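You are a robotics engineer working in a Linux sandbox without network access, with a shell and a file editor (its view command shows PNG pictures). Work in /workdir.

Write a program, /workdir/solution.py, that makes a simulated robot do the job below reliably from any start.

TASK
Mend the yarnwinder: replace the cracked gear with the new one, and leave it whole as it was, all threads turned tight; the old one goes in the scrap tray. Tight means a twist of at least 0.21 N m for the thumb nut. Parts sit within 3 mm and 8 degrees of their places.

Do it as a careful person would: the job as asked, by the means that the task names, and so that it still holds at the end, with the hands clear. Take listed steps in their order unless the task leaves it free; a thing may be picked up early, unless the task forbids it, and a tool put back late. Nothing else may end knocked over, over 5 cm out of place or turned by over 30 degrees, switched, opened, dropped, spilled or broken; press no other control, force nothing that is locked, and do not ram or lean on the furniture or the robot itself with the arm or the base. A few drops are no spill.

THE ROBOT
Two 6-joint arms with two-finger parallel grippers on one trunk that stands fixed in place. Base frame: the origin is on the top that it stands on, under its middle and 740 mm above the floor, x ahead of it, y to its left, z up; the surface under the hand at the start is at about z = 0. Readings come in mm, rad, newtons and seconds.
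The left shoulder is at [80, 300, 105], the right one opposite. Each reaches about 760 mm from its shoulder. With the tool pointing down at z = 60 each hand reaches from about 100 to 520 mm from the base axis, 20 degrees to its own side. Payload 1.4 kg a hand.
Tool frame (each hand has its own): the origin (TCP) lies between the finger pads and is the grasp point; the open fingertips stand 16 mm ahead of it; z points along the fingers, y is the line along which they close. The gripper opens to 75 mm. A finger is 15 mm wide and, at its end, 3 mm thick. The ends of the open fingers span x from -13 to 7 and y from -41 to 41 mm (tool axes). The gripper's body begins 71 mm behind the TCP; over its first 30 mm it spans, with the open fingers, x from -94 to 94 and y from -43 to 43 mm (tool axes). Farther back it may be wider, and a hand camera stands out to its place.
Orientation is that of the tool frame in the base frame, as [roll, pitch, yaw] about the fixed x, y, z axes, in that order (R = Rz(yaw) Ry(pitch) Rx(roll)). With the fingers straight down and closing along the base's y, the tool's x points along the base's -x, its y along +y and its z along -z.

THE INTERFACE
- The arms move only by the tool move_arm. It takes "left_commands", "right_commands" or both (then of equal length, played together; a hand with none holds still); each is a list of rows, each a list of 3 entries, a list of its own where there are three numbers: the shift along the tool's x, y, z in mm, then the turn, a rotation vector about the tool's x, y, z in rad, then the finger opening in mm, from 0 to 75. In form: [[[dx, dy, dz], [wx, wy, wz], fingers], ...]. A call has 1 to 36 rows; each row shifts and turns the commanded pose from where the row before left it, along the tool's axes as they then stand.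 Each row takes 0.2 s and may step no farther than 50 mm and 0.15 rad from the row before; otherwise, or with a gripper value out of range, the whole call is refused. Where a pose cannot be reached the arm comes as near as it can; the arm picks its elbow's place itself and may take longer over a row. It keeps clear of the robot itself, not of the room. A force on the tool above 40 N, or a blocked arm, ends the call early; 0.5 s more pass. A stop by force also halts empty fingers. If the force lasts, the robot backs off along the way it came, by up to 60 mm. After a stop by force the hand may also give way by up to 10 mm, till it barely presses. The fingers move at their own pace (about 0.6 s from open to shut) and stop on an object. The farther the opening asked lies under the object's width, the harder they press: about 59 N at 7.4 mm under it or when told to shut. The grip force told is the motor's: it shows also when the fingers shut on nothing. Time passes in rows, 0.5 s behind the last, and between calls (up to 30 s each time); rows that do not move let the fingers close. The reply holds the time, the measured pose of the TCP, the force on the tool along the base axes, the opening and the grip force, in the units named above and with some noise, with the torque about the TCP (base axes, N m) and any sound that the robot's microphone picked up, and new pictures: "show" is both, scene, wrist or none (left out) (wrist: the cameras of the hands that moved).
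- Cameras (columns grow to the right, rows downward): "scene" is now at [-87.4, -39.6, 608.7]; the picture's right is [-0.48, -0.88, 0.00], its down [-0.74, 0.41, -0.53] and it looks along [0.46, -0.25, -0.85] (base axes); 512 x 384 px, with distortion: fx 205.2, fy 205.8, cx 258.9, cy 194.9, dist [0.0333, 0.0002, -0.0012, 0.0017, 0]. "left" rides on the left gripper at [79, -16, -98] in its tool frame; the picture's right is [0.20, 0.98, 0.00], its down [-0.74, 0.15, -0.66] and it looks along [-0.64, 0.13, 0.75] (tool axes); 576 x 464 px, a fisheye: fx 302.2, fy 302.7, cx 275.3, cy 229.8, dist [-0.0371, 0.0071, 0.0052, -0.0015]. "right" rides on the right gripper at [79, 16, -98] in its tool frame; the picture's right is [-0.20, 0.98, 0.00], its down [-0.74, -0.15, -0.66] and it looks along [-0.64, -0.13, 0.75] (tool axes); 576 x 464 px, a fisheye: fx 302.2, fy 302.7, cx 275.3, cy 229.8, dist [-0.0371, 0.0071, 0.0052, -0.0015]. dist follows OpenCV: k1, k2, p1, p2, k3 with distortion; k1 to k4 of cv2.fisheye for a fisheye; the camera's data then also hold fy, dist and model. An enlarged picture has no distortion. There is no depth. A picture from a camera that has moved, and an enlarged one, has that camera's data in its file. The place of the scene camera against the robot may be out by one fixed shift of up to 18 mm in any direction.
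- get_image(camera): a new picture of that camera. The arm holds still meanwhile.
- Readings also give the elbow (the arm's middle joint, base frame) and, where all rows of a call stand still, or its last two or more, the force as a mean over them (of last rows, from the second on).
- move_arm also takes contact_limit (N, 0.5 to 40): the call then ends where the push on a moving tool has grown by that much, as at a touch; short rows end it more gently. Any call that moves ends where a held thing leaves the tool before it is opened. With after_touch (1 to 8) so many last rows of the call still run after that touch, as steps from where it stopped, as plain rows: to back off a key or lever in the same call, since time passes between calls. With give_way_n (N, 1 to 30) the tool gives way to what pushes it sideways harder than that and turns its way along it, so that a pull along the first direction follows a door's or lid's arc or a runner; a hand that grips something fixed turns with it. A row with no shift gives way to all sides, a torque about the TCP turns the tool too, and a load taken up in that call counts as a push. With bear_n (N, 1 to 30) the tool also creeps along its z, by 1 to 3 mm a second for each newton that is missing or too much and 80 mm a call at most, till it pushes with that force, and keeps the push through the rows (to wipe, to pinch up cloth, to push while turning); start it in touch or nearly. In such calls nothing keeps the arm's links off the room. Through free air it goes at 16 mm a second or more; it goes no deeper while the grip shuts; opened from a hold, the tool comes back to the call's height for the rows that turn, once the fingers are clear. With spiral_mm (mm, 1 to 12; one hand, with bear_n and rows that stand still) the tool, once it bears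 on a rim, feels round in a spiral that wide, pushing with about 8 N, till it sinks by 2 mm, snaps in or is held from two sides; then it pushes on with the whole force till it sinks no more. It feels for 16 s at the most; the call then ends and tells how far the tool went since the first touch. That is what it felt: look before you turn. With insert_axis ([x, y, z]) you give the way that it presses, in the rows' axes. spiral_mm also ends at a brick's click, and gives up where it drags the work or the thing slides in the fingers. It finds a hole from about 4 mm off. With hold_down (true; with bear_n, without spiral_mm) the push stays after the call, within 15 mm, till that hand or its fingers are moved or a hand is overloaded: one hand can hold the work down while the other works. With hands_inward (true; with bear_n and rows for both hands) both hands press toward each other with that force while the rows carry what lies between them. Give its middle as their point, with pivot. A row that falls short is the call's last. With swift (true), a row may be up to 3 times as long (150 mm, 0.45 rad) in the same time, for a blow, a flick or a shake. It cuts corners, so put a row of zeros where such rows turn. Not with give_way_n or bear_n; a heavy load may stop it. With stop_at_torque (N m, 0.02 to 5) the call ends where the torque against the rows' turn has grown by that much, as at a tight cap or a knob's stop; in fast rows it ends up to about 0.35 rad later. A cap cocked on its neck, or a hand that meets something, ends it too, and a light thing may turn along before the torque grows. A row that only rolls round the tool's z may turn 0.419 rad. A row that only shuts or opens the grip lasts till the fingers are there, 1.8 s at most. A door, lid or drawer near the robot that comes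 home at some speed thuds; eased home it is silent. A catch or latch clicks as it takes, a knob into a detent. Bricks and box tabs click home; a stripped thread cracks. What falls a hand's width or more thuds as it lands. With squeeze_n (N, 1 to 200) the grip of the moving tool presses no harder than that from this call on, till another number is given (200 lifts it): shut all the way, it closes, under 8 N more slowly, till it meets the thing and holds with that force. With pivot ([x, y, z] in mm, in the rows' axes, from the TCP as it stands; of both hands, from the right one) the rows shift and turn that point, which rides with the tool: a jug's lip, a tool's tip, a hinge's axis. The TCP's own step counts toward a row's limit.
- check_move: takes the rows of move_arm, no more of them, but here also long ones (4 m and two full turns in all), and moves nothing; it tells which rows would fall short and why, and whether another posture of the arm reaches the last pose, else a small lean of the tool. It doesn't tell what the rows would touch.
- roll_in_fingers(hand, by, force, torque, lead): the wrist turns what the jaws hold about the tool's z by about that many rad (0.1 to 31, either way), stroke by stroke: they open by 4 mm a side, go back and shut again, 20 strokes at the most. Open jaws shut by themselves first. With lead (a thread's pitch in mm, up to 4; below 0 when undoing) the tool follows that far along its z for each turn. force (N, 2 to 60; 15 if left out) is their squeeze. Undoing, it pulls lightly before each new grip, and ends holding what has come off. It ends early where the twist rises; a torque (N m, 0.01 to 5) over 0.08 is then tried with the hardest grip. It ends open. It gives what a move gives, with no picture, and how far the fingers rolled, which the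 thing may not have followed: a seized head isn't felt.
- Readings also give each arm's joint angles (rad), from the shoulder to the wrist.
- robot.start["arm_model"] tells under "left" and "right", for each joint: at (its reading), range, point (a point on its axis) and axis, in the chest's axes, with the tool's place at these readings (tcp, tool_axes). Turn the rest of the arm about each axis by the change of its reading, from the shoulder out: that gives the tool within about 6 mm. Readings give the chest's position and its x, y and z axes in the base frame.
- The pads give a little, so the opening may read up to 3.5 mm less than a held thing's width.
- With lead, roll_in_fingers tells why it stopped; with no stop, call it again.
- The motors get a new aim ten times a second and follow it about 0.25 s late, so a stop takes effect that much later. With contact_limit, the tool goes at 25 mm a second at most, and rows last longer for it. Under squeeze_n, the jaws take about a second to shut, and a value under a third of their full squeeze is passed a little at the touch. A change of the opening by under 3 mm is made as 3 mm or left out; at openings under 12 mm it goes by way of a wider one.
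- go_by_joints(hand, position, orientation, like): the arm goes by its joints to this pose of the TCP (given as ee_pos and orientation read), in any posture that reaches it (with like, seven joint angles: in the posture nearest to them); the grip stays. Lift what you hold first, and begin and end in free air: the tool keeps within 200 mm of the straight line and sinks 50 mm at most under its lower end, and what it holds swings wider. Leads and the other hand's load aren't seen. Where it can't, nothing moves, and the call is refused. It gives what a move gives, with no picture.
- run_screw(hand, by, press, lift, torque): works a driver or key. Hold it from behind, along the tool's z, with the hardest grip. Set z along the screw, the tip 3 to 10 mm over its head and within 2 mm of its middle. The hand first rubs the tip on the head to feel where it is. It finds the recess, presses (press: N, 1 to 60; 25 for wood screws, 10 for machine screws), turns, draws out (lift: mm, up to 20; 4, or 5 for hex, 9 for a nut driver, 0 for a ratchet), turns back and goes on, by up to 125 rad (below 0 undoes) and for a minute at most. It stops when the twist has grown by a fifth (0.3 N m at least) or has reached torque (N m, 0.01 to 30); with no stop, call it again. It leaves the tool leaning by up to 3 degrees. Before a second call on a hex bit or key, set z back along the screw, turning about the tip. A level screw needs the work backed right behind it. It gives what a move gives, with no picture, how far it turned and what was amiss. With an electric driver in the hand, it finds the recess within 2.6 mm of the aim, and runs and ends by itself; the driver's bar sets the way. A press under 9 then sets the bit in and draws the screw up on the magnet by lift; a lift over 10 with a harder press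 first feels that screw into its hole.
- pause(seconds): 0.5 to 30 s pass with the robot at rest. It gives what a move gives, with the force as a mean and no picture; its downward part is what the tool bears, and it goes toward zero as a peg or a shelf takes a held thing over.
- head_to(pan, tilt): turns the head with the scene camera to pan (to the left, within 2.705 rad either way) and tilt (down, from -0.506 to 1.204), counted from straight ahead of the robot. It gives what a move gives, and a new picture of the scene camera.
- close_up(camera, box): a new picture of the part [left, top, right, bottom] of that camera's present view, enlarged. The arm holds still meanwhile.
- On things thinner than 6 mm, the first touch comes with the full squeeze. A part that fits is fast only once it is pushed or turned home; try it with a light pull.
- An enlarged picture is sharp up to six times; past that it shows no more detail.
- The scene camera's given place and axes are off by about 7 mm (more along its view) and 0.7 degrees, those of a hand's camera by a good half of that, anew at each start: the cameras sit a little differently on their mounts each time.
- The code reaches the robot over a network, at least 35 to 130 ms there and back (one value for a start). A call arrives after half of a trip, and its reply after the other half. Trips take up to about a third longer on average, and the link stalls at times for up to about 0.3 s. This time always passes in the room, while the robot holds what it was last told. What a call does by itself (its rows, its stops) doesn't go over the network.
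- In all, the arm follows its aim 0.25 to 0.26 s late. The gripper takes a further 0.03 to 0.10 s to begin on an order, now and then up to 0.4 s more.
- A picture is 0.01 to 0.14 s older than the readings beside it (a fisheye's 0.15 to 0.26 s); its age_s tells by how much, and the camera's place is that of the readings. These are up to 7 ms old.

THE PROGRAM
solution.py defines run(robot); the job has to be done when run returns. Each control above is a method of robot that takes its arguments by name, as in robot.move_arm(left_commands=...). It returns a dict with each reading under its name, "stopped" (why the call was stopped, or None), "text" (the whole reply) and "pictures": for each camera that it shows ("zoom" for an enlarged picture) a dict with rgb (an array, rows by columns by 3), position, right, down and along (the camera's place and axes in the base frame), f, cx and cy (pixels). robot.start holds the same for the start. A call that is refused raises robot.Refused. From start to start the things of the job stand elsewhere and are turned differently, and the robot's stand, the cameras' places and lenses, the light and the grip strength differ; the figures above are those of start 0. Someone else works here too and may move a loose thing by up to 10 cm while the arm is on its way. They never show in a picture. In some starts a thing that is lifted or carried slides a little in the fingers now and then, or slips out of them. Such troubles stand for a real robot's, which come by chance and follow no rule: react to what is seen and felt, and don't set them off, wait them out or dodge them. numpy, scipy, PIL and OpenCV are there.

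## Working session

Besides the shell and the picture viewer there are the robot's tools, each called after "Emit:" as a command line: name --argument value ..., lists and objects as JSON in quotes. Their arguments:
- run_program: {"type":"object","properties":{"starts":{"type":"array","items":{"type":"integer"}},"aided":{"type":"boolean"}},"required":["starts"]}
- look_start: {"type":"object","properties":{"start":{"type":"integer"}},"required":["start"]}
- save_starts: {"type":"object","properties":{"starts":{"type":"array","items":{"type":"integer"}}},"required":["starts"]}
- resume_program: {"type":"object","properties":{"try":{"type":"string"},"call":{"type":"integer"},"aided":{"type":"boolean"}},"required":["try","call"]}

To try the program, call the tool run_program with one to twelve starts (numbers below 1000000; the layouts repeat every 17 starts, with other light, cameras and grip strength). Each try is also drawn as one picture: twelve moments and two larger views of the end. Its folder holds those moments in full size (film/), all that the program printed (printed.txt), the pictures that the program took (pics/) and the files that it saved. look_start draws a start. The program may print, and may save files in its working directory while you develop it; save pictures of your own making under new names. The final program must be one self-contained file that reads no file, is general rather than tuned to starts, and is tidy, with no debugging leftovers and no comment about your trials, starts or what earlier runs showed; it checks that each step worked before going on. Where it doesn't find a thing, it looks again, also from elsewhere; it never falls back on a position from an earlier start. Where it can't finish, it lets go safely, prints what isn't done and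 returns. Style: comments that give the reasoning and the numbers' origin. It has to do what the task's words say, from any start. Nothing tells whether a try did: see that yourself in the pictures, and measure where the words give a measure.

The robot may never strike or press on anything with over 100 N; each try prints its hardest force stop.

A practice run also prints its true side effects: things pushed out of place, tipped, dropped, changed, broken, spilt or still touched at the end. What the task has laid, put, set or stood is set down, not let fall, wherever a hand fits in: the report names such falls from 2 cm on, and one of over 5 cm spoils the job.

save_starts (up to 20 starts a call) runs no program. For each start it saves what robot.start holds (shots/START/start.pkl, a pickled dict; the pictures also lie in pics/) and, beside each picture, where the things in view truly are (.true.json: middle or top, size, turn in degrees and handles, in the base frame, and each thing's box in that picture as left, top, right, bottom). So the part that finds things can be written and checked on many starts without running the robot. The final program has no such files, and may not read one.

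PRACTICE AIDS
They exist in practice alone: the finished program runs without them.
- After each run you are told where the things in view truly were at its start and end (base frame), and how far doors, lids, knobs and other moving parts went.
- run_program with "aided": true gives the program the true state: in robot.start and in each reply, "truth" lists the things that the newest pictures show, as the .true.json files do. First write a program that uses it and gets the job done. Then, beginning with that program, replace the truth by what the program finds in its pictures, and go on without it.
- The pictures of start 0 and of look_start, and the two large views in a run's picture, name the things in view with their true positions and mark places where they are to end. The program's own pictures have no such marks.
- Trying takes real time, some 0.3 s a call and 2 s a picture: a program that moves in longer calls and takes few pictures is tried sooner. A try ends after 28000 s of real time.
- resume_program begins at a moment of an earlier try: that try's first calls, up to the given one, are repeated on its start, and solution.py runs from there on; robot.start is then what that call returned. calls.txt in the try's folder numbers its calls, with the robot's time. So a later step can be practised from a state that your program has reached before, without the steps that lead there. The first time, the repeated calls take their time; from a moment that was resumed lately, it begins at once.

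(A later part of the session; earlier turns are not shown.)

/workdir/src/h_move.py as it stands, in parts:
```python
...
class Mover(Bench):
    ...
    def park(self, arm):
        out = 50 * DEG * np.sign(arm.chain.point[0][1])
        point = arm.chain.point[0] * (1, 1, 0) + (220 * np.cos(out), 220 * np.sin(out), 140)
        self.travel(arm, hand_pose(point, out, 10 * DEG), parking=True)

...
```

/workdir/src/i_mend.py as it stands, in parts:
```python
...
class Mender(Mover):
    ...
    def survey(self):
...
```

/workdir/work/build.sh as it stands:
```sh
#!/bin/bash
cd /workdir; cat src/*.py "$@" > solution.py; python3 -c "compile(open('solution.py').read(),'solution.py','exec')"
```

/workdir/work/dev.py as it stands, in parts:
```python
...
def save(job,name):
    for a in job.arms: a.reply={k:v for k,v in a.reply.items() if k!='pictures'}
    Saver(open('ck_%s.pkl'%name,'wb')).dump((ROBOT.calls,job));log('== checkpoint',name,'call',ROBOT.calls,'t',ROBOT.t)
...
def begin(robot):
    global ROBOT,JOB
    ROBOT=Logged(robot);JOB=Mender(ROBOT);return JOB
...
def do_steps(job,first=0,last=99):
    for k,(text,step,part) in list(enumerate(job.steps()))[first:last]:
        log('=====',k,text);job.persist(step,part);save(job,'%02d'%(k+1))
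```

```bash
cd /workdir; cat src/g_bench.py
```

```text
# ---------------------------------------------------------------- what stands where

FULL_TURN = 2 * np.pi
LEANS = np.array([0, 10, 20, 30, 40]) * DEG
TOOTH = {NUT: FULL_TURN / 16, OLD_GEAR: FULL_TURN / 24, NEW_GEAR: FULL_TURN / 24, DOUBLE: FULL_TURN / 20}
HEAD_TURNS = [(-0.5, 1.0), (0.1, 1.0), (0.7, 1.0), (-1.1, 1.0), (0.0, 0.6)]


class Lost(Trouble):
    """A thing is not in the fingers, or not where it was."""

    def __init__(self, thing, text):
        super().__init__("the %s %s" % (thing.name, text))
        self.thing = thing


class Part(Thing):
    """A part of the winder. The fingertips take it `low` above its foot, across `width`. It meets the winder
    when its foot is down at `entry`. A part that is not round belongs on its seat one way only."""

    def __init__(self, name, shape, seat, width, low, entry, squeeze=22):
        super().__init__(name, shape, seat)
        self.seat, self.width, self.low, self.entry = seat, width, low, entry
        self.squeeze, self.seated, self.spot = squeeze, True, None
        self.round = shape not in (BAR, CRANK)
        self.height = shape.corners[:, 2].max()
        self.wide = width + (11 if shape is NUT else 16)  # the opening for taking it

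    def grasp(self, yaw, lean=0.0):
        """The tool's pose in the part's frame; a leaning fingertip's corner hangs lower."""
        return hand_pose((0, 0, self.low + 5.8 * np.sin(lean)), yaw, lean) @ pose((2.5 * (self.shape is NUT), 0, 0))

    def grasps(self):
        yaws = np.array([90, -90]) * DEG if self.shape is BAR else YAWS
        grasps = np.array([self.grasp(yaw, lean) for lean in LEANS for yaw in yaws])
        points = hand_skin(self.wide)
        return grasps[clearance(grasps, points[points[:, 2] < 5], [Thing("", self.shape, np.eye(4))]) > 3]

    def alike(self, T):
        """The poses that are as good as T."""
        return np.array([T @ upright(yaw=a * DEG) for a in range(0, 360, 30 if self.round else 360)])

    def over_seat(self, T):
        return np.linalg.norm((T - self.seat)[:2, 3]) < 20

    def rise(self, T):
        """How far the part has to rise from T to be clear."""
        return max(5, self.entry + 9 - T[2, 3]) if self.over_seat(T) else 40


class Bench:
    """Keeps track of all things. Its frame is the base frame, shifted so that the winder stands where the head's
    camera first shows it; every camera is then set right by the winder."""

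    def __init__(self, robot):
        self.robot = robot
        self.arms = [Arm(robot, side) for side in ("right", "left")]
        self.fixed = [Thing("stand", STAND, np.eye(4))]
        self.parts, self.tray = {}, None
        self.head_read, self.head_error = np.eye(4), np.eye(4)

    def lay_out(self, W):
        """Sets up the whole winder at W. The parts are listed in the order in which they come off."""
        self.base = Thing("winder", BASE, W)
        self.pinion = Thing("cone pinion", PINION, W @ upright(0, PINION_Y, 20))
        self.fixed[1:] = [self.base, self.pinion]
        for name, shape, y, z, *handling in (
                ("yarn cone", CONE, PINION_Y, 70, 37, 25, 84),
                ("axle cap", CAP, GEAR_Y, 85, 22, 2.5, 94, 45),
                ("crank", CRANK, GEAR_Y, 70, 30, 2, 94),
                ("left nut", NUT, STUD_Y, 66.8, 29.5, 5, 86),
                ("right nut", NUT, -STUD_Y, 66.8, 29.5, 5, 86),
                ("bridge bar", BAR, 0, 56, 42, 2, 94, 30),
                ("double gear", DOUBLE, 0, 20, 19.6, 24, 72),
                ("cracked gear", OLD_GEAR, GEAR_Y, 20, 24, 28, 94)):
            self.parts[name] = Part(name, shape, W @ upright(0, y, z), *handling)

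    def things(self, *but):
        """All that stands about."""
        but += tuple(arm.held for arm in self.arms)
        return [t for t in self.fixed + [self.tray] + list(self.parts.values()) if t and t not in but]

    def other(self, arm):
        return self.arms[arm is self.arms[0]]

    def loose(self):
        """What stands free on the table."""
        return [t for t in self.things(*self.fixed) if t.pose[2, 3] < 2]

    def seated(self, *shapes):
        return [p for p in self.parts.values() if p.seated and p.shape in shapes]

    # ------------------------------------------------------------ looking at things whose place is known

    def calibrate(self, arm):
        """Finds where the camera sits on the hand, from the fingers."""
        pictures, hand = [arm.picture(), arm.picture([150, 110, 400, 330])], arm.hand_shapes()
        fit = Fit(pictures, hand[:2], hand[2:], inv(arm.mount), spread(3.5, 0.2)).search().refine()
        if fit.quality > 0.6:
            arm.mount = arm.mount @ inv(fit.motion())
        return fit.quality > 0.6

    def view(self, arm, things):
        """Things as (shape, pose in the frame of the hand's camera)."""
        if arm.held:
            arm.held.pose = arm.tool @ arm.hold
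        camera = inv(arm.tool @ arm.mount)
        return [(t.shape, camera @ t.pose) for t in things]

    def cover(self, arm, but):
        """All that may hide something from the hand's camera."""
        things = [t for t in self.things() + [arm.held] if t and t not in but and t.shape is not STAND]
        return self.view(arm, things) + arm.hand_shapes()

    def pictures(self, arm, thing=None):
        """A picture from the hand, and an enlarged one of the thing."""
        pictures = [arm.picture()]
        if thing:
            (shape, T), = self.view(arm, [thing])
            pictures.append(arm.picture(pictures[0].box_round(carry(T, shape.corners), 25, 70, 140)))
        return pictures

    def sight(self, arm, pictures):
        """Learns from the winder, if it shows, where the hand truly is."""
        tool, doubt = arm.tool, arm.drift.doubt(arm.q, arm.travel)
        group = [self.base] + (self.seated(BAR) if arm.drift.seen else self.seated(BAR, NUT, CONE, CAP))
        camera = inv(tool @ arm.mount)
        fit = Fit(pictures, self.view(arm, group), self.cover(arm, group), camera @ pose(tool[:3, 3]), 2 * doubt + spread(0.7, 0.2))
        fit.search().refine()
        if fit.quality < 0.6 or fit.length < 50:
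            return False
        noise = np.linalg.inv(fit.information + np.linalg.inv(spread(300, 60)))
        tool = inv(fit.motion(noise @ fit.pull) @ camera) @ inv(arm.mount)
        arm.drift.add(arm.q, arm.travel, gap(tool, arm.read), noise)
        return True

    def locate(self, arm, pictures, thing, doubt):
        """Fits a thing's pose to the pictures; doubt is about its foot, in its own axes or, held, in the tool's."""
        group = self.view(arm, [thing])
        about = arm.tool @ pose((0, 0, 10)) if arm.held is thing else thing.pose
        if thing.shape in TOOTH:
            axis = about[:3, :3].T @ thing.pose[:3, 2]
            lever = np.r_[np.cross(axis, about[:3, :3].T @ (about - thing.pose)[:3, 3]), axis]
            doubt = doubt + np.outer(lever, lever) * (TOOTH[thing.shape] / 3) ** 2
        fit = Fit(pictures, group, self.cover(arm, [thing]), inv(arm.tool @ arm.mount) @ about, doubt).search().refine()
        found = fit.quality > 0.6 and fit.length > 12
        if found:
            thing.pose = about @ pose(fit.step[:3], fit.step[3:]) @ inv(about) @ thing.pose
            if arm.held is thing:
                arm.hold = inv(arm.tool) @ thing.pose
        return found

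    def look(self, arm, thing=None, doubt=None, close=False):
        """Whether the hand's camera shows the thing, or with none given the winder."""
        pictures = self.pictures(arm, thing if close else None)
        sighted = self.sight(arm, pictures)
        return self.locate(arm, pictures, thing, doubt) if thing else sighted

    def check_hold(self, arm):
        part = arm.held
        if part and not 0.6 * part.width < arm.width < part.width + 5:
            part.pose, arm.held = arm.tool @ arm.hold, None
            raise Lost(part, "slipped out of the fingers")

    def look_at_held(self, arm, close=True):
        """Finds how the part sits in the fingers. It can only have slid along them or tipped between them."""
        self.check_hold(arm)
        pictures = self.pictures(arm, arm.held if close else None)
        self.sight(arm, pictures)
        if not any(self.locate(arm, pictures, arm.held, doubt)
                   for doubt in (spread((1, 0.7, 1), (1, 2, 1.5)), spread((4, 1, 5), (2, 14, 4)))):
            raise Trouble("the %s does not show in the fingers as it should" % arm.held.name)

    # ------------------------------------------------------------ searching with the cameras where they are

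    def steadfast(self):
        """What cannot have been moved, as (shape, pose)."""
        return [(t.shape, t.pose) for t in self.things(*self.loose()) if t.shape is not STAND]

    def head_eye(self):
        picture = snap(self.robot, "scene")
        if Arm.length(picture.read, self.head_read) > 2:
            # The head has turned, and its error with it.
            group = [self.base] + self.seated(BAR, CONE)
            eye = Eye(self.robot, "scene", picture, picture.read @ self.head_error, [])
            quality, W = eye.fit(relative(group, self.base.pose), self.base.pose, spread(10, 0.8),
                                 relative(self.things(*group), self.base.pose))
            if quality > 0.6:
                self.head_error = inv(picture.read) @ self.base.pose @ inv(W) @ eye.camera
            self.head_read = picture.read
        hiding = self.steadfast() + [arm.limbs() for arm in self.arms] + [(STAND, np.eye(4))]
        hiding += [(arm.held.shape, arm.tool @ arm.hold) for arm in self.arms if arm.held]
        return Eye(self.robot, "scene", picture, picture.read @ self.head_error, hiding)

    def hand_eye(self, arm):
        picture = arm.picture()
        self.sight(arm, [picture])
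        camera = arm.tool @ arm.mount
        hiding = [(shape, camera @ T) for shape, T in arm.hand_shapes() + self.view(arm, [arm.held] if arm.held else [])]
        hiding += self.steadfast() + [self.other(arm).limbs(), (STAND, np.eye(4))]
        return Eye(self.robot, arm.side, picture, camera, hiding)

    def spot_thing(self, eye, thing, reach=np.inf):
        """Looks for a thing on the free table, within reach of where it was."""
        points = TABLE[np.linalg.norm((TABLE - thing.pose[:3, 3])[:, :2], axis=1) < reach]
        points = points[clearance(standing(points), np.array([2 * UP]), self.things(thing)) > 6]
        yaws = {TRAY: range(0, 180, 15), BAR: range(0, 360, 6), CRANK: range(0, 360, 15)}.get(thing.shape, [0])
        T = eye.find(thing.shape, [(np.eye(4), np.array(yaws) * DEG)], thinned(points, 14 if thing.shape in (TRAY, BAR) else 7),
                     [(t.shape, t.pose) for t in self.loose() if t is not thing])
        if T is not None:
            thing.pose = T
        return T is not None

    def review(self, eye):
        """Whether a loose thing has been moved; that may be by up to 100 mm. What is hidden is taken to have stayed."""
        moved = False
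        for thing in self.loose():
            before = thing.pose
            if eye.colour_match([(thing.shape, np.eye(4))], before[None])[0] < 0.3 and self.spot_thing(eye, thing, 125):
                if np.linalg.norm((thing.pose - before)[:2, 3]) > 15:
                    moved = True
                else:
                    thing.pose = before
        return moved

    def find_winder(self):
        self.lay_out(np.eye(4))
        group = [self.base] + self.seated(BAR, NUT, CONE, CAP, CRANK)
        for turn in [None] + HEAD_TURNS:
            if turn:
                self.robot.head_to(pan=turn[0], tilt=turn[1])
            picture = snap(self.robot, "scene")
            eye = Eye(self.robot, "scene", picture, picture.read, [])
            W = eye.find_winder(relative(group, np.eye(4)), relative(self.things(*group), np.eye(4)))
            if W is not None:
                self.lay_out(level(W))
                self.head_read, self.head_error = picture.read, inv(picture.read) @ level(W) @ inv(W) @ picture.read
                return
        raise Trouble("the yarnwinder is nowhere to be seen")

    def find_leaflet(self):
        T = self.head_eye().find_leaflet()
        if T is not None:
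            self.fixed.append(Thing("leaflet", LEAFLET, T))
        return T is not None


def relative(things, T):
    """Things as (shape, pose in the frame T); the robot's stand is left out, as the head's camera sits on it."""
    return [(t.shape, inv(T) @ t.pose) for t in things if t.shape is not STAND]
```

```bash
cd /workdir; cat src/h_move.py
```

```text
# ---------------------------------------------------------------- carrying parts

class Mover(Bench):
    """Plans grasps and places, and carries parts from one place to another."""

    def rate(self, arm, part, tools, rise, things):
        """How good each tool pose is for taking or leaving the part and rising from there; below 0 is no use."""
        rating = np.full(len(tools), -1.0)
        swing = np.abs(wrap(np.arctan2(-tools[:, 0, 1], tools[:, 1, 1]) - arm.bearing(tools[0, :3, 3])))
        i = np.flatnonzero(swing < 115 * DEG)
        if len(i):
            error = arm.drift.error(arm.chain.solve(tools[swing.argmin()])[0][0], np.inf)
            joints = arm.chain.solve(nudged_all(np.r_[tools[i], raised(tools[i], rise)], -error))[1].reshape(2, -1).min(0)
            i, joints = i[joints > 0.04], joints[joints > 0.04]
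        if len(i):
            points = hand_skin(part.wide)
            # The fingertips are placed more exactly than the rest of the hand, and may come nearer.
            room = np.minimum.reduce([clearance(tools[i], points[points[:, 2] < 0], things) - 2,
                                      clearance(tools[i], points[points[:, 2] >= 0], things) + 5, lowest(tools[i], BODY) - 5])
            lean = np.arccos(np.clip(-tools[i, 2, 2], -1, 1))
            rating[i] = np.where(room > 3, 15 + np.minimum(room, 16) + 60 * np.minimum(joints, 0.2)
                                 - 3 * swing[i] - 8 * np.abs(lean - 10 * DEG), -1)
        return rating

    def best_place(self, arm, part, grasp, places, things):
        """The rating of the best of some poses to leave the part in, and that pose."""
        rating = self.rate(arm, part, places @ grasp, part.rise(places[0]), things)
        return rating.max(), places[rating.argmax()]

    def best_grasp(self, arm, part, start, places, things):
        """The rating of the best grasp for bringing the part from start into one of some poses, and that grasp."""
        grasps = part.grasps()
        first = self.rate(arm, part, start @ grasps, part.rise(start), things)
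        best, tried = (-1.0, None), []
        for k in np.argsort(-first):
            if first[k] <= max(0, best[0] + 0.5):
                break
            # Where the part may end turned any way, only the lean tells the grasps apart.
            if len(places) == 1 or round(grasps[k][2, 2], 3) not in tried:
                value = min(first[k], self.best_place(arm, part, grasps[k], places, things)[0])
                tried.append(round(grasps[k][2, 2], 3))
                best = max(best, (value, grasps[k]), key=lambda pair: pair[0])
        return best

    def best_arm(self, part, start, places):
        """The arm and the grasp for such a move, or None; the arm that is at work already is preferred."""
        plans = [(*self.best_grasp(arm, part, start, places, self.things(part)), arm) for arm in self.arms]
        plans = [(value - 2 * arm.parked, arm, grasp) for value, grasp, arm in plans if value > 0]
        return max(plans, key=lambda plan: plan[0])[1:] if plans else None

    def spots(self, arm, part, things):
        """Free places on the table that the arm may reach, the handiest first, with their cost."""
        grid = np.array([(x, y, 0) for x in range(80, 440, 12) for y in range(-600, 601, 12)], float)
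        reach = np.linalg.norm((grid - arm.chain.point[0])[:, :2], axis=1)
        turns = np.zeros(1) if part.round else np.arange(-90, 91, 22.5) * DEG
        places = standing(grid[(reach > 160) & (reach < 480)], turns + yaw_of(part.seat))
        room = clearance(places, part.shape.footprint, things)
        # Behind the winder, things are hard to see and to reach.
        behind = np.maximum(0, carry(inv(self.base.pose), places[:, :3, 3])[:, 0])
        cost = (np.linalg.norm((places - part.seat)[:, :2, 3], axis=1) + behind - 4 * room
                + 40 * np.repeat(np.abs(turns), len(places) // len(turns))) / 40
        chosen = []
        for k in np.argsort(cost):
            if room[k] > 18 and all(Arm.length(places[k], T) > 28 for T in chosen):
                chosen.append(places[k])
                yield cost[k], part.alike(places[k])

    def taken(self, part, *but):
        """All that stands about, and the parts that have a place kept for them as if they stood there."""
        return self.things(part, *but) + [Thing(p.name, p.shape, p.spot) for p in self.parts.values()
                                          if p is not part and p.spot is not None and p.seated]

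    def plan_aside(self, part, onward=None, gone=()):
        """The arm, the grasp and the place on the table for a part; from there a hand can take it onward."""
        best, things = (-np.inf,), self.taken(part, *gone)
        for arm in self.arms:
            most = self.best_grasp(arm, part, part.pose, part.pose[None], things)[0]
            for count, (cost, places) in enumerate(self.spots(arm, part, things) if most > 0 else ()):
                cost += 2 * arm.parked
                if most - cost < best[0] + 4 or count > 60:
                    break
                value, grasp = self.best_grasp(arm, part, part.pose, places, things)
                if value > 0 and value - cost > best[0] and (onward is None or self.best_arm(part, places[0], onward)):
                    best = value - cost, arm, grasp, places
        if len(best) == 1:
            raise Trouble("no hand can take the %s to a free place" % part.name)
        return best[1:]

    # ------------------------------------------------------------ moving through the air

    def travel(self, arm, goal, parking=False):
        """The arms only keep clear of each other by stopping, so the other one is parked first."""
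        if not self.other(arm).parked and not parking:
            self.park(self.other(arm))
        points = hand_skin(arm.held.width if arm.held else arm.opening)
        if arm.held:
            points = np.vstack([points, carry(arm.hold, arm.held.shape.skin)])
        way = route(arm, goal, self.things(), points, bool(arm.held))
        arm.parked = parking
        self.steer(arm, way)

    def steer(self, arm, poses, pace=30.0, **options):
        arrived = arm.go(poses, pace, **options)
        self.check_hold(arm)
        if not arrived:
            arm.parked = False
            raise Trouble("the %s arm did not get there: %s" % (arm.side, arm.reply["stopped"] or "out of reach"))

    def park(self, arm):
        out = 50 * DEG * np.sign(arm.chain.point[0][1])
        point = arm.chain.point[0] * (1, 1, 0) + (220 * np.cos(out), 220 * np.sin(out), 140)
        self.travel(arm, hand_pose(point, out, 10 * DEG), parking=True)

    def watch(self, arm, point, side=0.0):
        """Brings the hand's camera where it sees a point clear of the fingers, from so far round to one side."""
        choices = [(d, turn, lean) for d in (280, 340, 420) for turn in np.arange(-60, 61, 20) * DEG for lean in LEANS]
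        # The fingers fill the picture from its middle down; the point is put 14 degrees above that.
        tools = np.array([hand_pose((0, 0, 0), arm.bearing(point) + side + turn, lean) for _, turn, lean in choices])
        for T, (distance, _, _) in zip(tools, choices):
            T[:3, 3] += point - carry(T @ arm.mount, distance * unit(np.array([0, -0.25, 1])))
        points = hand_skin(75)
        good = ((arm.chain.solve([arm.reading_for(T) for T in tools])[1] > 0.1) & (lowest(tools, points) > 105)
                & (clearance(tools, points, self.things()) >= AMPLE))
        if good.any():
            cost = [distance / 100 + abs(turn) + lean for distance, turn, lean in choices]
            arm.opening = arm.opening if arm.held else 75
            self.travel(arm, tools[np.where(good, cost, np.inf).argmin()])
        return good.any()

    def nearest_arm(self, point):
        return min(self.arms, key=lambda arm: np.linalg.norm(point - arm.chain.point[0]) + 60 * arm.parked)

    def eyes(self, near):
        """Ever more laborious looks over the table, beginning near a point."""
        yield self.head_eye()
        for arm in sorted(self.arms, key=lambda arm: np.linalg.norm(near - arm.tool[:3, 3])):
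            yield self.hand_eye(arm)
        for arm in self.arms:
            if not arm.parked and not arm.held:
                self.park(arm)
                yield self.head_eye()
                yield self.hand_eye(arm)
        for pan, tilt in HEAD_TURNS + HEAD_TURNS[:1]:
            self.robot.head_to(pan=pan, tilt=tilt)
            yield self.head_eye()
        points = [np.array([x, y, 0.0]) for x in (180, 420) for y in range(-550, 551, 220)]
        for point in sorted(points, key=lambda point: np.linalg.norm(point - near)):
            arm = self.nearest_arm(point)
            if not any(a.held for a in self.arms) and self.watch(arm, point):
                yield self.hand_eye(arm)

    def hunt(self, thing):
        if not any(self.spot_thing(eye, thing) for eye in self.eyes(thing.pose[:3, 3])):
            raise Trouble("the %s is nowhere to be seen" % thing.name)

    def check_table(self, arm):
        """Before the hand goes down to the table: someone may have moved a thing while it was on its way."""
        if self.review(self.head_eye()) or self.review(self.hand_eye(arm)):
            raise Trouble("something has been moved")

    # ------------------------------------------------------------ taking and leaving

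    def reach_for(self, arm, part, grasp):
        """Brings the open fingers round the part, going by what the hand's camera shows."""
        arm.opening = 75
        before = part.pose
        self.travel(arm, raised(before @ grasp, max(part.rise(before), part.height - part.low + 8)))
        turn = 0 if part.round else 3
        doubt = spread(0.5, (0.3, 0.3, turn)) if part.seated else spread((5, 5, 2), (0.7, 0.7, turn))
        if not self.look(arm, part, doubt) and not part.seated:
            raise Lost(part, "is not where it was")

        def goal():
            # Finding a gear's teeth elsewhere is no reason to turn the hand.
            return part.pose @ upright(yaw=part.round * yaw_of(inv(part.pose) @ before)) @ grasp

        arm.opening = part.wide
        self.steer(arm, [raised(goal(), 14)], 15)
        if not self.look(arm, part, doubt / 4, close=True) and not part.seated:
            raise Lost(part, "is not where it was")
        self.steer(arm, [goal()], 8)
        arm.settle(goal(), 1.0, 3)

    def close_on(self, arm, part):
        arm.grip(0, squeeze_n=part.squeeze)
        arm.held, arm.hold = part, inv(arm.tool) @ part.pose
        # The fingers centre it.
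        arm.hold[1, 3] -= carry(arm.hold, (0, 0, part.low))[1]
        self.check_hold(arm)

    def lift(self, arm):
        part = arm.held
        part.seated = False
        arm.shift([0, 0, part.rise(arm.tool @ arm.hold) + 2], 6)
        self.look_at_held(arm)

    def pick(self, arm, part, grasp):
        self.reach_for(arm, part, grasp)
        self.close_on(arm, part)
        self.lift(arm)

    def fetch(self, part, places):
        """Gives the arm that then holds the part and can bring it into one of these poses. Where no arm reaches
        both ends, the part changes hands by way of the table."""
        plan = self.best_arm(part, part.pose, places)
        if not plan:
            arm, grasp, halfway = self.plan_aside(part, onward=places)
            self.pick(arm, part, grasp)
            self.set_down(arm, halfway)
            plan = self.best_arm(part, part.pose, places)
        if not plan:
            raise Trouble("no hand can bring the %s to its place" % part.name)
        self.pick(plan[0], part, plan[1])
        return plan[0]

    def bring(self, arm, places, height):
        """Carries the held part to a height over the best of some poses, and gives that pose."""
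        value, place = self.best_place(arm, arm.held, inv(arm.hold), places, self.things())
        if value < 0:
            raise Trouble("the %s cannot be brought to its place as it is held" % arm.held.name)
        self.travel(arm, raised(place @ inv(arm.hold), height))
        return place

    def put_down(self, arm, place):
        """Lowers the held part till it touches, and sees that it stands."""
        part = arm.held
        self.look_at_held(arm, close=False)
        self.steer(arm, [raised(place @ inv(arm.hold), 7)], 10)
        arm.shift([0, 0, -18], 2, rest=0, contact_limit=5)
        self.check_hold(arm)
        self.let_go(arm)
        part.pose = level(part.pose, place[2, 3])
        if not self.look(arm, part, spread((2, 2, 1.5), (0.5, 0.5, 0 if part.round else 3))):
            raise Lost(part, "did not stay where it was set")
        part.pose = level(part.pose, place[2, 3])

    def set_down(self, arm, places):
        place = self.bring(arm, places, 40)
        self.check_table(arm)
        self.put_down(arm, place)

    def set_aside(self, arm):
        """Sets the held part on the best free place that there is a way to."""
        part, failed = arm.held, []
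        for _ in range(6):
            things = self.taken(part)
            rated = [(self.best_place(arm, part, inv(arm.hold), places, things)[0], cost, places)
                     for _, (cost, places) in zip(range(40), self.spots(arm, part, things))
                     if all(Arm.length(places[0], T) > 1 for T in failed)]
            rated = [(value - cost, places) for value, cost, places in rated if value > 0]
            if not rated:
                break
            places = max(rated, key=lambda pair: pair[0])[1]
            try:
                return self.set_down(arm, places)
            except Trouble:
                if not arm.held:
                    raise
                failed.append(places[0])
        raise Trouble("there is no place to set the %s down" % part.name)

    def let_go(self, arm):
        part, arm.held = arm.held, None
        part.pose = arm.tool @ arm.hold
        arm.grip(part.wide)
        arm.go([raised(arm.tool, min(40, part.height - part.low + 15))], 10)
        arm.opening = 75
```

```bash
cd /workdir; cat src/i_mend.py
```

```text
# ---------------------------------------------------------------- the repair

PITCH = 1.25  # of the studs' thread
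THREAD = 7.5  # how far a nut rises before it is free
# With this lean the wrist is right over the fingertips, so turning about them leaves the big joints still.
NUT_LEAN = 12 * DEG
# The wrist's friction adds about 0.1 N m to the reading, so this is twice the 0.21 N m that counts as tight.
TIGHT = 0.53


class Mender(Mover):
    """Takes the winder apart and puts it together again."""

    def survey(self):
        self.find_winder()
        leaflet = self.find_leaflet()
        for arm in self.arms[::-1]:
            self.park(arm)
        for pan, tilt in HEAD_TURNS:
            if not leaflet and not (leaflet := self.find_leaflet()):
                self.robot.head_to(pan=pan, tilt=tilt)
        middle = carry(self.base.pose, 40 * UP)
        for arm in self.arms[::-1]:
            calibrated = self.calibrate(arm)
            for side in (0, 0.4, -0.4):
                if self.watch(arm, middle, side) and (calibrated := calibrated or self.calibrate(arm)) and self.look(arm):
                    break
            else:
                raise Trouble("the %s camera does not show the winder" % arm.side)
        old = self.parts["cracked gear"]
        new = Part("new gear", NEW_GEAR, old.seat, old.width, old.low, old.entry)
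        new.seated, tray = False, Thing("scrap tray", TRAY, self.base.pose)
        self.hunt(new)
        self.parts[new.name] = new
        self.hunt(tray)
        self.tray = tray
        # The bar needs the largest place, so that is kept free from the start.
        bar = self.parts["bridge bar"]
        bar.spot = self.plan_aside(bar, gone=self.seated(CONE, CAP, CRANK, NUT))[2][0]

    def take_off(self, part):
        if part.shape is NUT and part.over_seat(part.pose):
            arm = self.unscrew(part)
            self.lift(arm)
            return self.set_aside(arm)
        arm, grasp, places = self.plan_aside(part)
        self.pick(arm, part, grasp)
        self.set_down(arm, places)

    def scrap(self, part):
        arm = self.fetch(part, part.alike(raised(self.tray.pose, 4)))
        place = self.bring(arm, part.alike(raised(self.tray.pose, 4)), 40)
        if not self.look(arm, self.tray, spread((8, 8, 3), (1, 1, 4))):
            raise Lost(self.tray, "is not where it was")
        self.tray.pose = level(self.tray.pose)
        self.put_down(arm, level(place, 4) @ pose(inv(place)[:3, :3] @ (self.tray.pose - place)[:3, 3] * (1, 1, 0)))

    def put_on(self, part):
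        arm = self.fetch(part, part.alike(part.seat))
        rests = THREAD if part.shape is NUT else 0.0
        self.aim(arm, part)
        self.lower(arm, part, rests)
        if part.shape is CRANK:
            self.turn_home(arm, part)
        self.let_go(arm)
        if not self.look(arm, part, spread((1, 1, 3), (1, 1, 0 if part.round else 2)), close=True) or not self.sits(part, rests):
            raise Lost(part, "does not sit on its seat")
        part.pose = level(part.pose, part.seat[2, 3] + rests)
        if part.shape is NUT:
            self.screw_on(part)
        part.seated = True

    @staticmethod
    def sits(part, rests=0.0):
        """The task allows 3 mm and 8 degrees; the cameras are good to about 1 mm and 1 degree."""
        off = inv(raised(part.seat, rests)) @ part.pose
        return np.hypot(*off[:2, 3]) < 2.5 and abs(off[2, 3]) < 2.2 and tilt_of(off) < 5 * DEG

    # ------------------------------------------------------------ fitting parts

    def aim(self, arm, part):
        """Brings the held part right over its axle or studs."""
        height = part.entry - part.seat[2, 3]
        over = raised(self.bring(arm, part.alike(part.seat), height + 10), height)
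        for height in (6, 3):
            planned = arm.tool @ arm.hold
            self.look_at_held(arm)
            over = over @ upright(yaw=part.round * yaw_of(inv(planned) @ part.pose))
            arm.settle(raised(over, height) @ inv(arm.hold))

    @staticmethod
    def about_axis(arm, shift, twist):
        """The command that shifts the held part and turns it about its own upright axis."""
        axis = (arm.read @ arm.hold)[:3, 3]
        return upright(*(axis + shift), twist) @ pose(-axis) @ arm.command

    def wiggle(self, arm, radius, twist):
        """Commands that circle twice round the present one and twist the held part to and fro."""
        angles = np.arange(1, 17) * FULL_TURN / 8
        sizes = np.minimum(1, np.minimum(angles, angles[-1] - angles) / 2)
        return [self.about_axis(arm, size * radius * np.array([np.cos(a), np.sin(a), 0]), size * twist * np.sin(a / 2))
                for a, size in zip(angles, sizes)]

    def lower(self, arm, part, rests):
        """Lowers the held part till it is down to `rests` above its seat. Where it stands on a rim, on teeth or on
        a hexagon, it is wiggled, and if that does not help, eased off and turned on a little."""

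        def left():
            self.check_hold(arm)
            return (arm.tool @ arm.hold - part.seat)[2, 3] - rests

        # No rim is less than 8 mm above a seat. The cap's press fit takes its last 5 mm.
        near = 6 if part.shape is CAP else 3
        twists = [0] * 5 if part.shape is BAR else [15, 15, -45, -15, 52, 15, -30, -15, -15]
        for attempt, twist in enumerate(twists):
            before = np.inf
            while near < left() < before - 2:
                before = left()
                arm.shift([0, 0, -before - 3], 4, rest=0, contact_limit=5)
                if left() > near:
                    arm.bear(4, self.wiggle(arm, 2 + attempt / 4, (1 if part.shape is BAR else 12) * DEG))
            if left() <= near:
                # A push fit goes home under 25 N at the most.
                return arm.bear(27, rest=12) if part.shape is CAP else arm.bear(5, rest=4)
            arm.shift([0, 0, 4], rest=0)
            arm.glide([self.about_axis(arm, 0, twist * DEG)], rest=0)
        raise Trouble("the %s does not go down to its seat" % part.name)

    def turn_home(self, arm, crank):
        """Turns the held crank, and the gears with it, till it points as it did."""
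        for _ in range(3):
            self.look_at_held(arm)
            off = yaw_of(inv(crank.pose) @ crank.seat)
            if abs(off) < 2 * DEG:
                return
            arm.glide([self.about_axis(arm, 0, off * share) for share in (0.5, 1)], rest=1)

    # ------------------------------------------------------------ the nuts

    def plan_strokes(self, nut):
        """The arm that can swing its hand farthest round the nut, and the ends of that swing."""
        best = (0,)
        for arm in self.arms:
            yaws = arm.bearing(nut.seat[:3, 3]) + np.arange(-105, 106, 5) * DEG
            tools = np.array([self.at_nut(nut, yaw, 0) for yaw in yaws])
            rating = self.rate(arm, nut, tools, nut.rise(nut.seat), self.things(nut))
            for run in np.split(np.arange(len(yaws)), np.flatnonzero(rating < 22)):
                run = run[rating[run] >= 22]
                if len(run) > 8 and rating[run].sum() * (1 - 0.1 * arm.parked) > best[0]:
                    best = rating[run].sum() * (1 - 0.1 * arm.parked), arm, yaws[run[0]], yaws[run[-1]]
        if len(best) == 1:
            raise Trouble("no hand can turn the %s" % nut.name)
        return best[1:]

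    @staticmethod
    def at_nut(nut, yaw, height):
        return upright(*nut.seat[:2, 3], nut.seat[2, 3] + height) @ nut.grasp(yaw, NUT_LEAN)

    def swing(self, arm, nut, start, end, height, lead=0.0, pace=0.3):
        """Commands that turn the hand round the stud from one yaw to another, following the thread."""
        return [arm.reading_for(self.at_nut(nut, yaw, np.clip(height + lead * (yaw - start) / FULL_TURN, 0, THREAD)))
                for yaw in start + (end - start) * eased(abs(end - start) / pace)]

    def straddle(self, arm, nut, first, last, height):
        """Learns the hand's true place over the whole swing, then lowers the open fingers round the nut."""
        arm.opening = nut.wide
        self.travel(arm, self.at_nut(nut, last, 26))
        self.look(arm)
        for a, b in ((last, (first + last) / 2), ((first + last) / 2, first)):
            self.steer(arm, [self.at_nut(nut, yaw, 26) for yaw in np.linspace(a, b, 3)[1:]])
            self.look(arm)
        self.steer(arm, [self.at_nut(nut, first, height + 12)], 8)
        self.look(arm)
        self.steer(arm, [self.at_nut(nut, first, height)], 6)

    @staticmethod
    def stroke(arm, commands, **options):
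        if not arm.send(commands, rest=1, swift=True, **options):
            raise Trouble("the %s arm was stopped at a nut: %s" % (arm.side, arm.reply["stopped"]))

    def nut_height(self, arm, nut, height):
        """Measures how far the nut stands over its seat, where that is thought to be `height`."""
        nut.pose = raised(nut.seat, height)
        if not self.look(arm, nut, spread((0.5, 0.5, 2), (0.5, 0.5, 0)), close=True):
            raise Lost(nut, "is not on its stud")
        return (nut.pose - nut.seat)[2, 3]

    def unscrew(self, nut):
        """Undoes a nut, and ends holding it on top of its thread."""
        arm, first, last = self.plan_strokes(nut)
        risen = np.clip((nut.pose - nut.seat)[2, 3], 0, THREAD)
        self.straddle(arm, nut, first, last, risen)
        nut.seated = False
        while risen < 2 * THREAD:
            # 7 mm under its width, the fingers squeeze their hardest.
            self.stroke(arm, [nut.width - 7] + self.swing(arm, nut, first, last, risen, PITCH), squeeze_n=200)
            risen += PITCH * (last - first) / FULL_TURN
            nut.pose = raised(nut.seat, min(risen, THREAD))
            if risen > THREAD:
                # A nut that is still on its thread holds the soft arm back.
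                hold, before = inv(arm.tool) @ nut.pose, arm.tool[2, 3]
                arm.shift([0, 0, 7], 4)
                if arm.tool[2, 3] - before > 4:
                    arm.held, arm.hold = nut, hold
                    return arm
                arm.shift([0, 0, -7], 4, rest=0)
            self.stroke(arm, [nut.wide] + self.swing(arm, nut, last, first, risen))
        raise Trouble("the %s does not come off" % nut.name)

    def screw_on(self, nut):
        """Runs a nut down that stands on its stud, and tightens it."""
        arm, last, first = self.plan_strokes(nut)
        height, step = (nut.pose - nut.seat)[2, 3], PITCH * (first - last) / FULL_TURN
        self.straddle(arm, nut, first, last, height)
        for count in range(int(3 * THREAD / step)):
            if height - step > 1.2:
                # The hand leads the nut by 1.5 mm, which presses it into the thread with about 4 N.
                self.stroke(arm, [nut.width - 7] + self.swing(arm, nut, first, last, height - 1.5, PITCH), squeeze_n=200)
            else:
                arm.grip(nut.width - 7, squeeze_n=200)
                if not arm.send(self.swing(arm, nut, first, last, height - 1, PITCH, 0.11), stop_at_torque=0.22) and self.tighten(arm):
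                    break
            height = max(0, height - step)
            self.stroke(arm, [nut.wide] + self.swing(arm, nut, hand_yaw(arm.tool), first, height))
            if count % 4 == 3:
                height = np.clip(self.nut_height(arm, nut, height), 0, THREAD)
        else:
            raise Trouble("the %s does not get tight" % nut.name)
        arm.grip(nut.wide)
        self.steer(arm, [self.at_nut(nut, hand_yaw(arm.tool), 26)], 10)
        if self.nut_height(arm, nut, 0) > 1.5:
            raise Trouble("the %s has jammed on its thread" % nut.name)
        nut.pose = nut.seat

    @staticmethod
    def tighten(arm):
        """Twists on in small steps till the torque at rest shows tight; the wrist gives 1 degree for 0.12 N m."""
        for twist in [5] + [2] * 12:
            arm.shift([0, 0, 0, 0, 0, -twist * DEG], rest=3)
            if arm.moment[2] > TIGHT:
                return True
        return False

    # ------------------------------------------------------------ the whole job

    def recover(self, trouble):
        """Gets back to empty hands in free air, with the place of everything known."""
        for arm in self.arms:
            try:
                if arm.held:
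                    self.lift(arm)
                    self.set_aside(arm)
            except Lost as lost:
                trouble = lost
            if not arm.parked:
                arm.grip(min(75, max(arm.opening, arm.width + 12)))
                arm.go([raised(arm.tool, np.clip(135 - arm.tool[2, 3], 5, 60))], 10)
        if isinstance(trouble, Lost):
            self.find_again(trouble.thing)

    def find_again(self, thing):
        """A part that left the fingers over the winder may have stayed on its axle."""
        if isinstance(thing, Part):
            thing.seated, was = False, thing.pose
            arm = self.nearest_arm(thing.seat[:3, 3])
            if thing.over_seat(was) and self.watch(arm, thing.seat[:3, 3]):
                for height in (0, 10, 25):
                    thing.pose = upright(*thing.seat[:2, 3], thing.seat[2, 3] + height, yaw_of(was))
                    if self.look(arm, thing, spread((1, 1, 4), (2, 2, 0 if thing.round else 15)), close=True):
                        return
            thing.pose = level(was)
        self.hunt(thing)

    def persist(self, step, part):
        for attempt in range(5):
            try:
                self.review(self.head_eye())
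                return step(part)
            except Trouble as trouble:
                print("Trying again, as %s." % trouble)
                self.recover(trouble)
        raise Trouble("the %s could not be dealt with in five tries" % part.name)

    def steps(self):
        """The leaflet's steps backward as far as the big gear, then forward again."""
        *others, old, new = self.parts.values()
        return ([("take off the " + p.name, self.take_off, p) for p in others] + [("scrap the cracked gear", self.scrap, old)]
                + [("put on the " + p.name, self.put_on, p) for p in [new] + others[::-1]])


def hand_yaw(T):
    return np.arctan2(-T[0, 1], T[1, 1])
```

```bash
cd /workdir; cat > work/ex7.py <<'EOF'
@guarded
def run(robot):
    job=begin(robot);job.survey();save(job,'00')
    do_steps(job)
    for a in job.arms: job.park(a)
    save(job,'end')
EOF
work/build.sh work/dev.py work/ex7.py; cat work/fv.py; cat work/mont.py
```

```text
"""fv.py OUT run:fit run:fit ... : draws saved fits (last picture of each; add w for the wide one)"""
from vis import *
class Loader(pickle.Unpickler):
    def persistent_load(s,n): return globals()[n]
def ldfit(run,k):
    d=Loader(open(f'/workdir/runs/{run}/fit_{int(k):04d}.pkl','rb')).load()
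    pics=[Picture({**p,'rgb':cv2.imdecode(p['rgb'],1)}) for p in d['pics']]
    fing=[(FINGERS[s],T) for s,T in zip((1,-1),d['fingers'])]
    f=Fit(pics,d['group'] or fing,d['others']+(fing if d['group'] else []),d['about'],d['doubt']);f.step=d['step'];return f
def show(f,i=-1,step=None,size=576):
    m=f.motion(step);im=draw(f.pictures[i],[(s,m@T) for s,T in f.group]+f.others,1.0,creases=f.creases,which=range(len(f.group)))
    out=np.zeros((576,576,3),np.uint8);out[:im.shape[0],:im.shape[1]]=im;return cv2.resize(out,(size,size),interpolation=cv2.INTER_AREA)
def sheet(ims,cols,out='/workdir/work/a.png'):
    ims=list(ims)
    while len(ims)%cols: ims.append(ims[0]*0)
    cv2.imwrite(out,np.vstack([np.hstack(ims[i:i+cols]) for i in range(0,len(ims),cols)]))
if __name__=='__main__':
    ims=[]
    for a in sys.argv[1:]:
        r,k=a.split(':');im=show(ldfit(r,k.rstrip('w')),0 if k.endswith('w') else -1);cv2.putText(im,a,(4,16),0,0.5,(0,0,255),1);ims.append(im)
    sheet(ims,min(3,len(ims)))
import sys,cv2,numpy as np,os
def mont(files,out,cols=3,scale=1.0,label=True):
    ims=[]
    for f in files:
        im=cv2.imread(f) if isinstance(f,str) else f
        if scale!=1: im=cv2.resize(im,None,fx=scale,fy=scale,interpolation=cv2.INTER_AREA if scale<1 else cv2.INTER_CUBIC)
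        im=im.copy()
        if label and isinstance(f,str): cv2.putText(im,os.path.basename(f)[:-4],(4,14),0,0.45,(0,0,255),1)
        ims.append(im)
    H=max(i.shape[0] for i in ims);W=max(i.shape[1] for i in ims)
    rows=(len(ims)+cols-1)//cols
    M=np.zeros((rows*H,cols*W,3),np.uint8)
    for k,i in enumerate(ims):
        M[k//cols*H:k//cols*H+i.shape[0],k%cols*W:k%cols*W+i.shape[1]]=i
    cv2.imwrite(out,M)
if __name__=='__main__':
    mont(sys.argv[4:],sys.argv[1],int(sys.argv[2]),float(sys.argv[3]))
```

Emit:
run_program --starts '[0,5,8,12]' --aided true

```text
start 0: the program ran to its end; ended at 641 s after 343 calls; force stops 0; side effects: none; picture: runs/018_start0/film.png
truly, at the start (base frame, mm): new gear middle [169.0, 28.0, 32.0], turned -160.0 degrees; double gear middle [270.0, -130.0, 38.0], turned -90.0 degrees; bridge bar middle [270.0, -130.0, 62.0], turned -90.0 degrees; crank middle [253.0, -78.0, 91.0], turned -90.0 degrees; yarn cone middle [270.0, -175.0, 112.0], turned -90.0 degrees; thumb nut middle [270.0, -5.0, 74.0], turned -90.0 degrees; thumb nut middle [270.0, -255.0, 74.0], turned -90.0 degrees; axle cap middle [270.0, -78.0, 93.0], turned -90.0 degrees; cracked gear middle [270.0, -78.0, 52.0], turned -90.0 degrees; scrap top [310.0, -500.0, 4.0], turned -90.0 degrees; scrap tray middle [310.0, -500.0, 14.0], turned -90.0 degrees; leaflet middle [471.0, -117.0, 133.0], turned -99.0 degrees
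truly, at the end (base frame, mm): new gear middle [169.0, 28.0, 32.0], turned -160.0 degrees; double gear middle [156.0, -132.0, 18.0], turned -168.0 degrees; cone pinion middle [270.0, -175.0, 52.0], turned -69.0 degrees; bridge bar middle [110.0, 131.0, 6.0], turned -180.0 degrees; crank middle [93.0, -74.0, 22.0], turned -90.0 degrees; yarn cone middle [264.0, -348.0, 43.0], turned -150.0 degrees; thumb nut middle [291.0, 102.0, 8.0], turned -76.0 degrees; thumb nut middle [206.0, -479.0, 8.0], turned -136.0 degrees; axle cap middle [239.0, 81.0, 8.0], turned -149.0 degrees; cracked gear middle [315.0, -504.0, 36.0], turned 180.0 degrees; scrap top [310.0, -500.0, 4.0], turned -90.0 degrees; scrap tray middle [310.0, -500.0, 14.0], turned -90.0 degrees
#296 Trying again, as the cracked gear did not stay where it was set.
#343 FAILED Trouble('the cracked gear is nowhere to be seen')

start 5: the program ran to its end; ended at 194 s after 141 calls; force stops 0; side effects: none; picture: runs/018_start5/film.png
truly, at the start (base frame, mm): new gear middle [411.0, 258.0, 32.0], turned 11.0 degrees; double gear middle [320.0, 20.0, 38.0], turned -90.0 degrees; bridge bar middle [320.0, 20.0, 62.0], turned -90.0 degrees; crank middle [303.0, 72.0, 91.0], turned -90.0 degrees; yarn cone middle [320.0, -25.0, 112.0], turned -90.0 degrees; thumb nut middle [320.0, 145.0, 74.0], turned -90.0 degrees; thumb nut middle [320.0, -105.0, 74.0], turned -90.0 degrees; axle cap middle [320.0, 72.0, 93.0], turned -90.0 degrees; cracked gear middle [320.0, 72.0, 52.0], turned -90.0 degrees; scrap top [360.0, -350.0, 4.0], turned -90.0 degrees; scrap tray middle [360.0, -350.0, 14.0], turned -90.0 degrees; leaflet middle [570.0, -36.0, 133.0], turned -100.0 degrees
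truly, at the end (base frame, mm): new gear middle [411.0, 258.0, 32.0], turned 11.0 degrees; double gear middle [320.0, 20.0, 38.0], turned -91.0 degrees; cone pinion middle [320.0, -25.0, 52.0], turned -90.0 degrees; bridge bar middle [320.0, 20.0, 62.0], turned -90.0 degrees; crank middle [139.0, 132.0, 22.0], turned -89.0 degrees; yarn cone middle [310.0, -202.0, 43.0], turned -121.0 degrees; thumb nut middle [320.0, 145.0, 74.0], turned -90.0 degrees; thumb nut middle [320.0, -105.0, 74.0], turned -90.0 degrees; axle cap middle [152.0, 73.0, 8.0], turned -30.0 degrees; cracked gear middle [320.0, 72.0, 52.0], turned -88.0 degrees; scrap top [360.0, -350.0, 4.0], turned -90.0 degrees; leaflet middle [570.0, -36.0, 133.0], turned -100.0 degrees
#127 Trying again, as there is no clear way for the right hand.
#130 Trying again, as there is no clear way for the right hand.
#133 Trying again, as there is no clear way for the right hand.
#136 Trying again, as there is no clear way for the right hand.
#139 Trying again, as there is no clear way for the right hand.
#141 FAILED Trouble('the left nut could not be dealt with in five tries')

start 8: the program ran to its end; ended at 1045 s after 630 calls; force stops 0; side effects: none; picture: runs/018_start8/film.png
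truly, at the start (base frame, mm): new gear middle [325.0, 143.0, 32.0], turned -140.0 degrees; double gear middle [320.0, -130.0, 38.0], turned -90.0 degrees; bridge bar middle [320.0, -130.0, 62.0], turned -90.0 degrees; crank middle [303.0, -78.0, 91.0], turned -90.0 degrees; yarn cone middle [320.0, -175.0, 112.0], turned -90.0 degrees; thumb nut middle [320.0, -5.0, 74.0], turned -90.0 degrees; thumb nut middle [320.0, -255.0, 74.0], turned -90.0 degrees; axle cap middle [320.0, -78.0, 93.0], turned -90.0 degrees; cracked gear middle [320.0, -78.0, 52.0], turned -90.0 degrees; scrap top [360.0, -500.0, 4.0], turned -90.0 degrees; scrap tray middle [360.0, -500.0, 14.0], turned -90.0 degrees; leaflet middle [604.0, -22.0, 133.0], turned -99.0 degrees
truly, at the end (base frame, mm): new gear middle [320.0, -78.0, 52.0], turned -150.0 degrees; double gear middle [320.0, -129.0, 38.0], turned -90.0 degrees; cone pinion middle [320.0, -175.0, 52.0], turned -90.0 degrees; bridge bar middle [183.0, -153.0, 6.0], turned -90.0 degrees; crank middle [203.0, 28.0, 22.0], turned -90.0 degrees; yarn cone middle [318.0, -341.0, 43.0], turned -151.0 degrees; thumb nut middle [246.0, 86.0, 8.0], turned -136.0 degrees; thumb nut middle [246.0, -427.0, 8.0], turned -105.0 degrees; axle cap middle [315.0, 64.0, 8.0], turned -120.0 degrees; scrap tray middle [360.0, -500.0, 14.0], turned -90.0 degrees; leaflet middle [604.0, -22.0, 133.0], turned -99.0 degrees
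#375 Trying again, as the bridge bar does not go down to its seat.
#435 Trying again, as the bridge bar does not go down to its seat.
#495 Trying again, as the bridge bar does not go down to its seat.
#555 Trying again, as the bridge bar does not go down to its seat.
#614 Trying again, as the bridge bar does not go down to its seat.
#630 FAILED Trouble('the bridge bar could not be dealt with in five tries')

start 12: the program ran to its end; ended at 868 s after 459 calls; force stops 0; side effects: none; picture: runs/018_start12/film.png
truly, at the start (base frame, mm): new gear middle [282.0, -3.0, 32.0], turned 10.0 degrees; double gear middle [320.0, -230.0, 38.0], turned -90.0 degrees; bridge bar middle [320.0, -230.0, 62.0], turned -90.0 degrees; crank middle [303.0, -178.0, 91.0], turned -90.0 degrees; yarn cone middle [320.0, -275.0, 112.0], turned -90.0 degrees; thumb nut middle [320.0, -105.0, 74.0], turned -90.0 degrees; thumb nut middle [320.0, -355.0, 74.0], turned -90.0 degrees; axle cap middle [320.0, -178.0, 93.0], turned -90.0 degrees; cracked gear middle [320.0, -178.0, 52.0], turned -90.0 degrees; scrap top [360.0, -600.0, 4.0], turned -90.0 degrees; leaflet middle [565.0, -285.0, 133.0], turned -91.0 degrees; scrap tray middle [360.0, -600.0, 14.0], turned -90.0 degrees
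truly, at the end (base frame, mm): new gear middle [320.0, -178.0, 52.0], turned -13.0 degrees; double gear middle [320.0, -229.0, 38.0], turned -62.0 degrees; cone pinion middle [320.0, -276.0, 52.0], turned -69.0 degrees; bridge bar middle [392.0, -238.0, 36.0], turned -115.0 degrees; crank middle [184.0, -37.0, 22.0], turned -90.0 degrees; yarn cone middle [310.0, -456.0, 43.0], turned -122.0 degrees; thumb nut middle [202.0, 28.0, 8.0], turned -15.0 degrees; thumb nut middle [188.0, -452.0, 8.0], turned -106.0 degrees; axle cap middle [151.0, -157.0, 8.0], turned -121.0 degrees; cracked gear middle [358.0, -604.0, 36.0], turned -151.0 degrees; scrap top [360.0, -600.0, 4.0], turned -90.0 degrees; leaflet middle [565.0, -285.0, 133.0], turned -91.0 degrees; scrap tray middle [360.0, -600.0, 14.0], turned -90.0 degrees
#60 moved
#60 Trying again, as something has been moved.
#91 moved
#91 Trying again, as something has been moved.
#399 Trying again, as the bridge bar does not sit on its seat.
#448 Trying again, as no hand can take the bridge bar to a free place.
#451 Trying again, as no hand can take the bridge bar to a free place.
#454 Trying again, as no hand can take the bridge bar to a free place.
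#457 Trying again, as no hand can take the bridge bar to a free place.
#459 FAILED Trouble('the bridge bar could not be dealt with in five tries')
```

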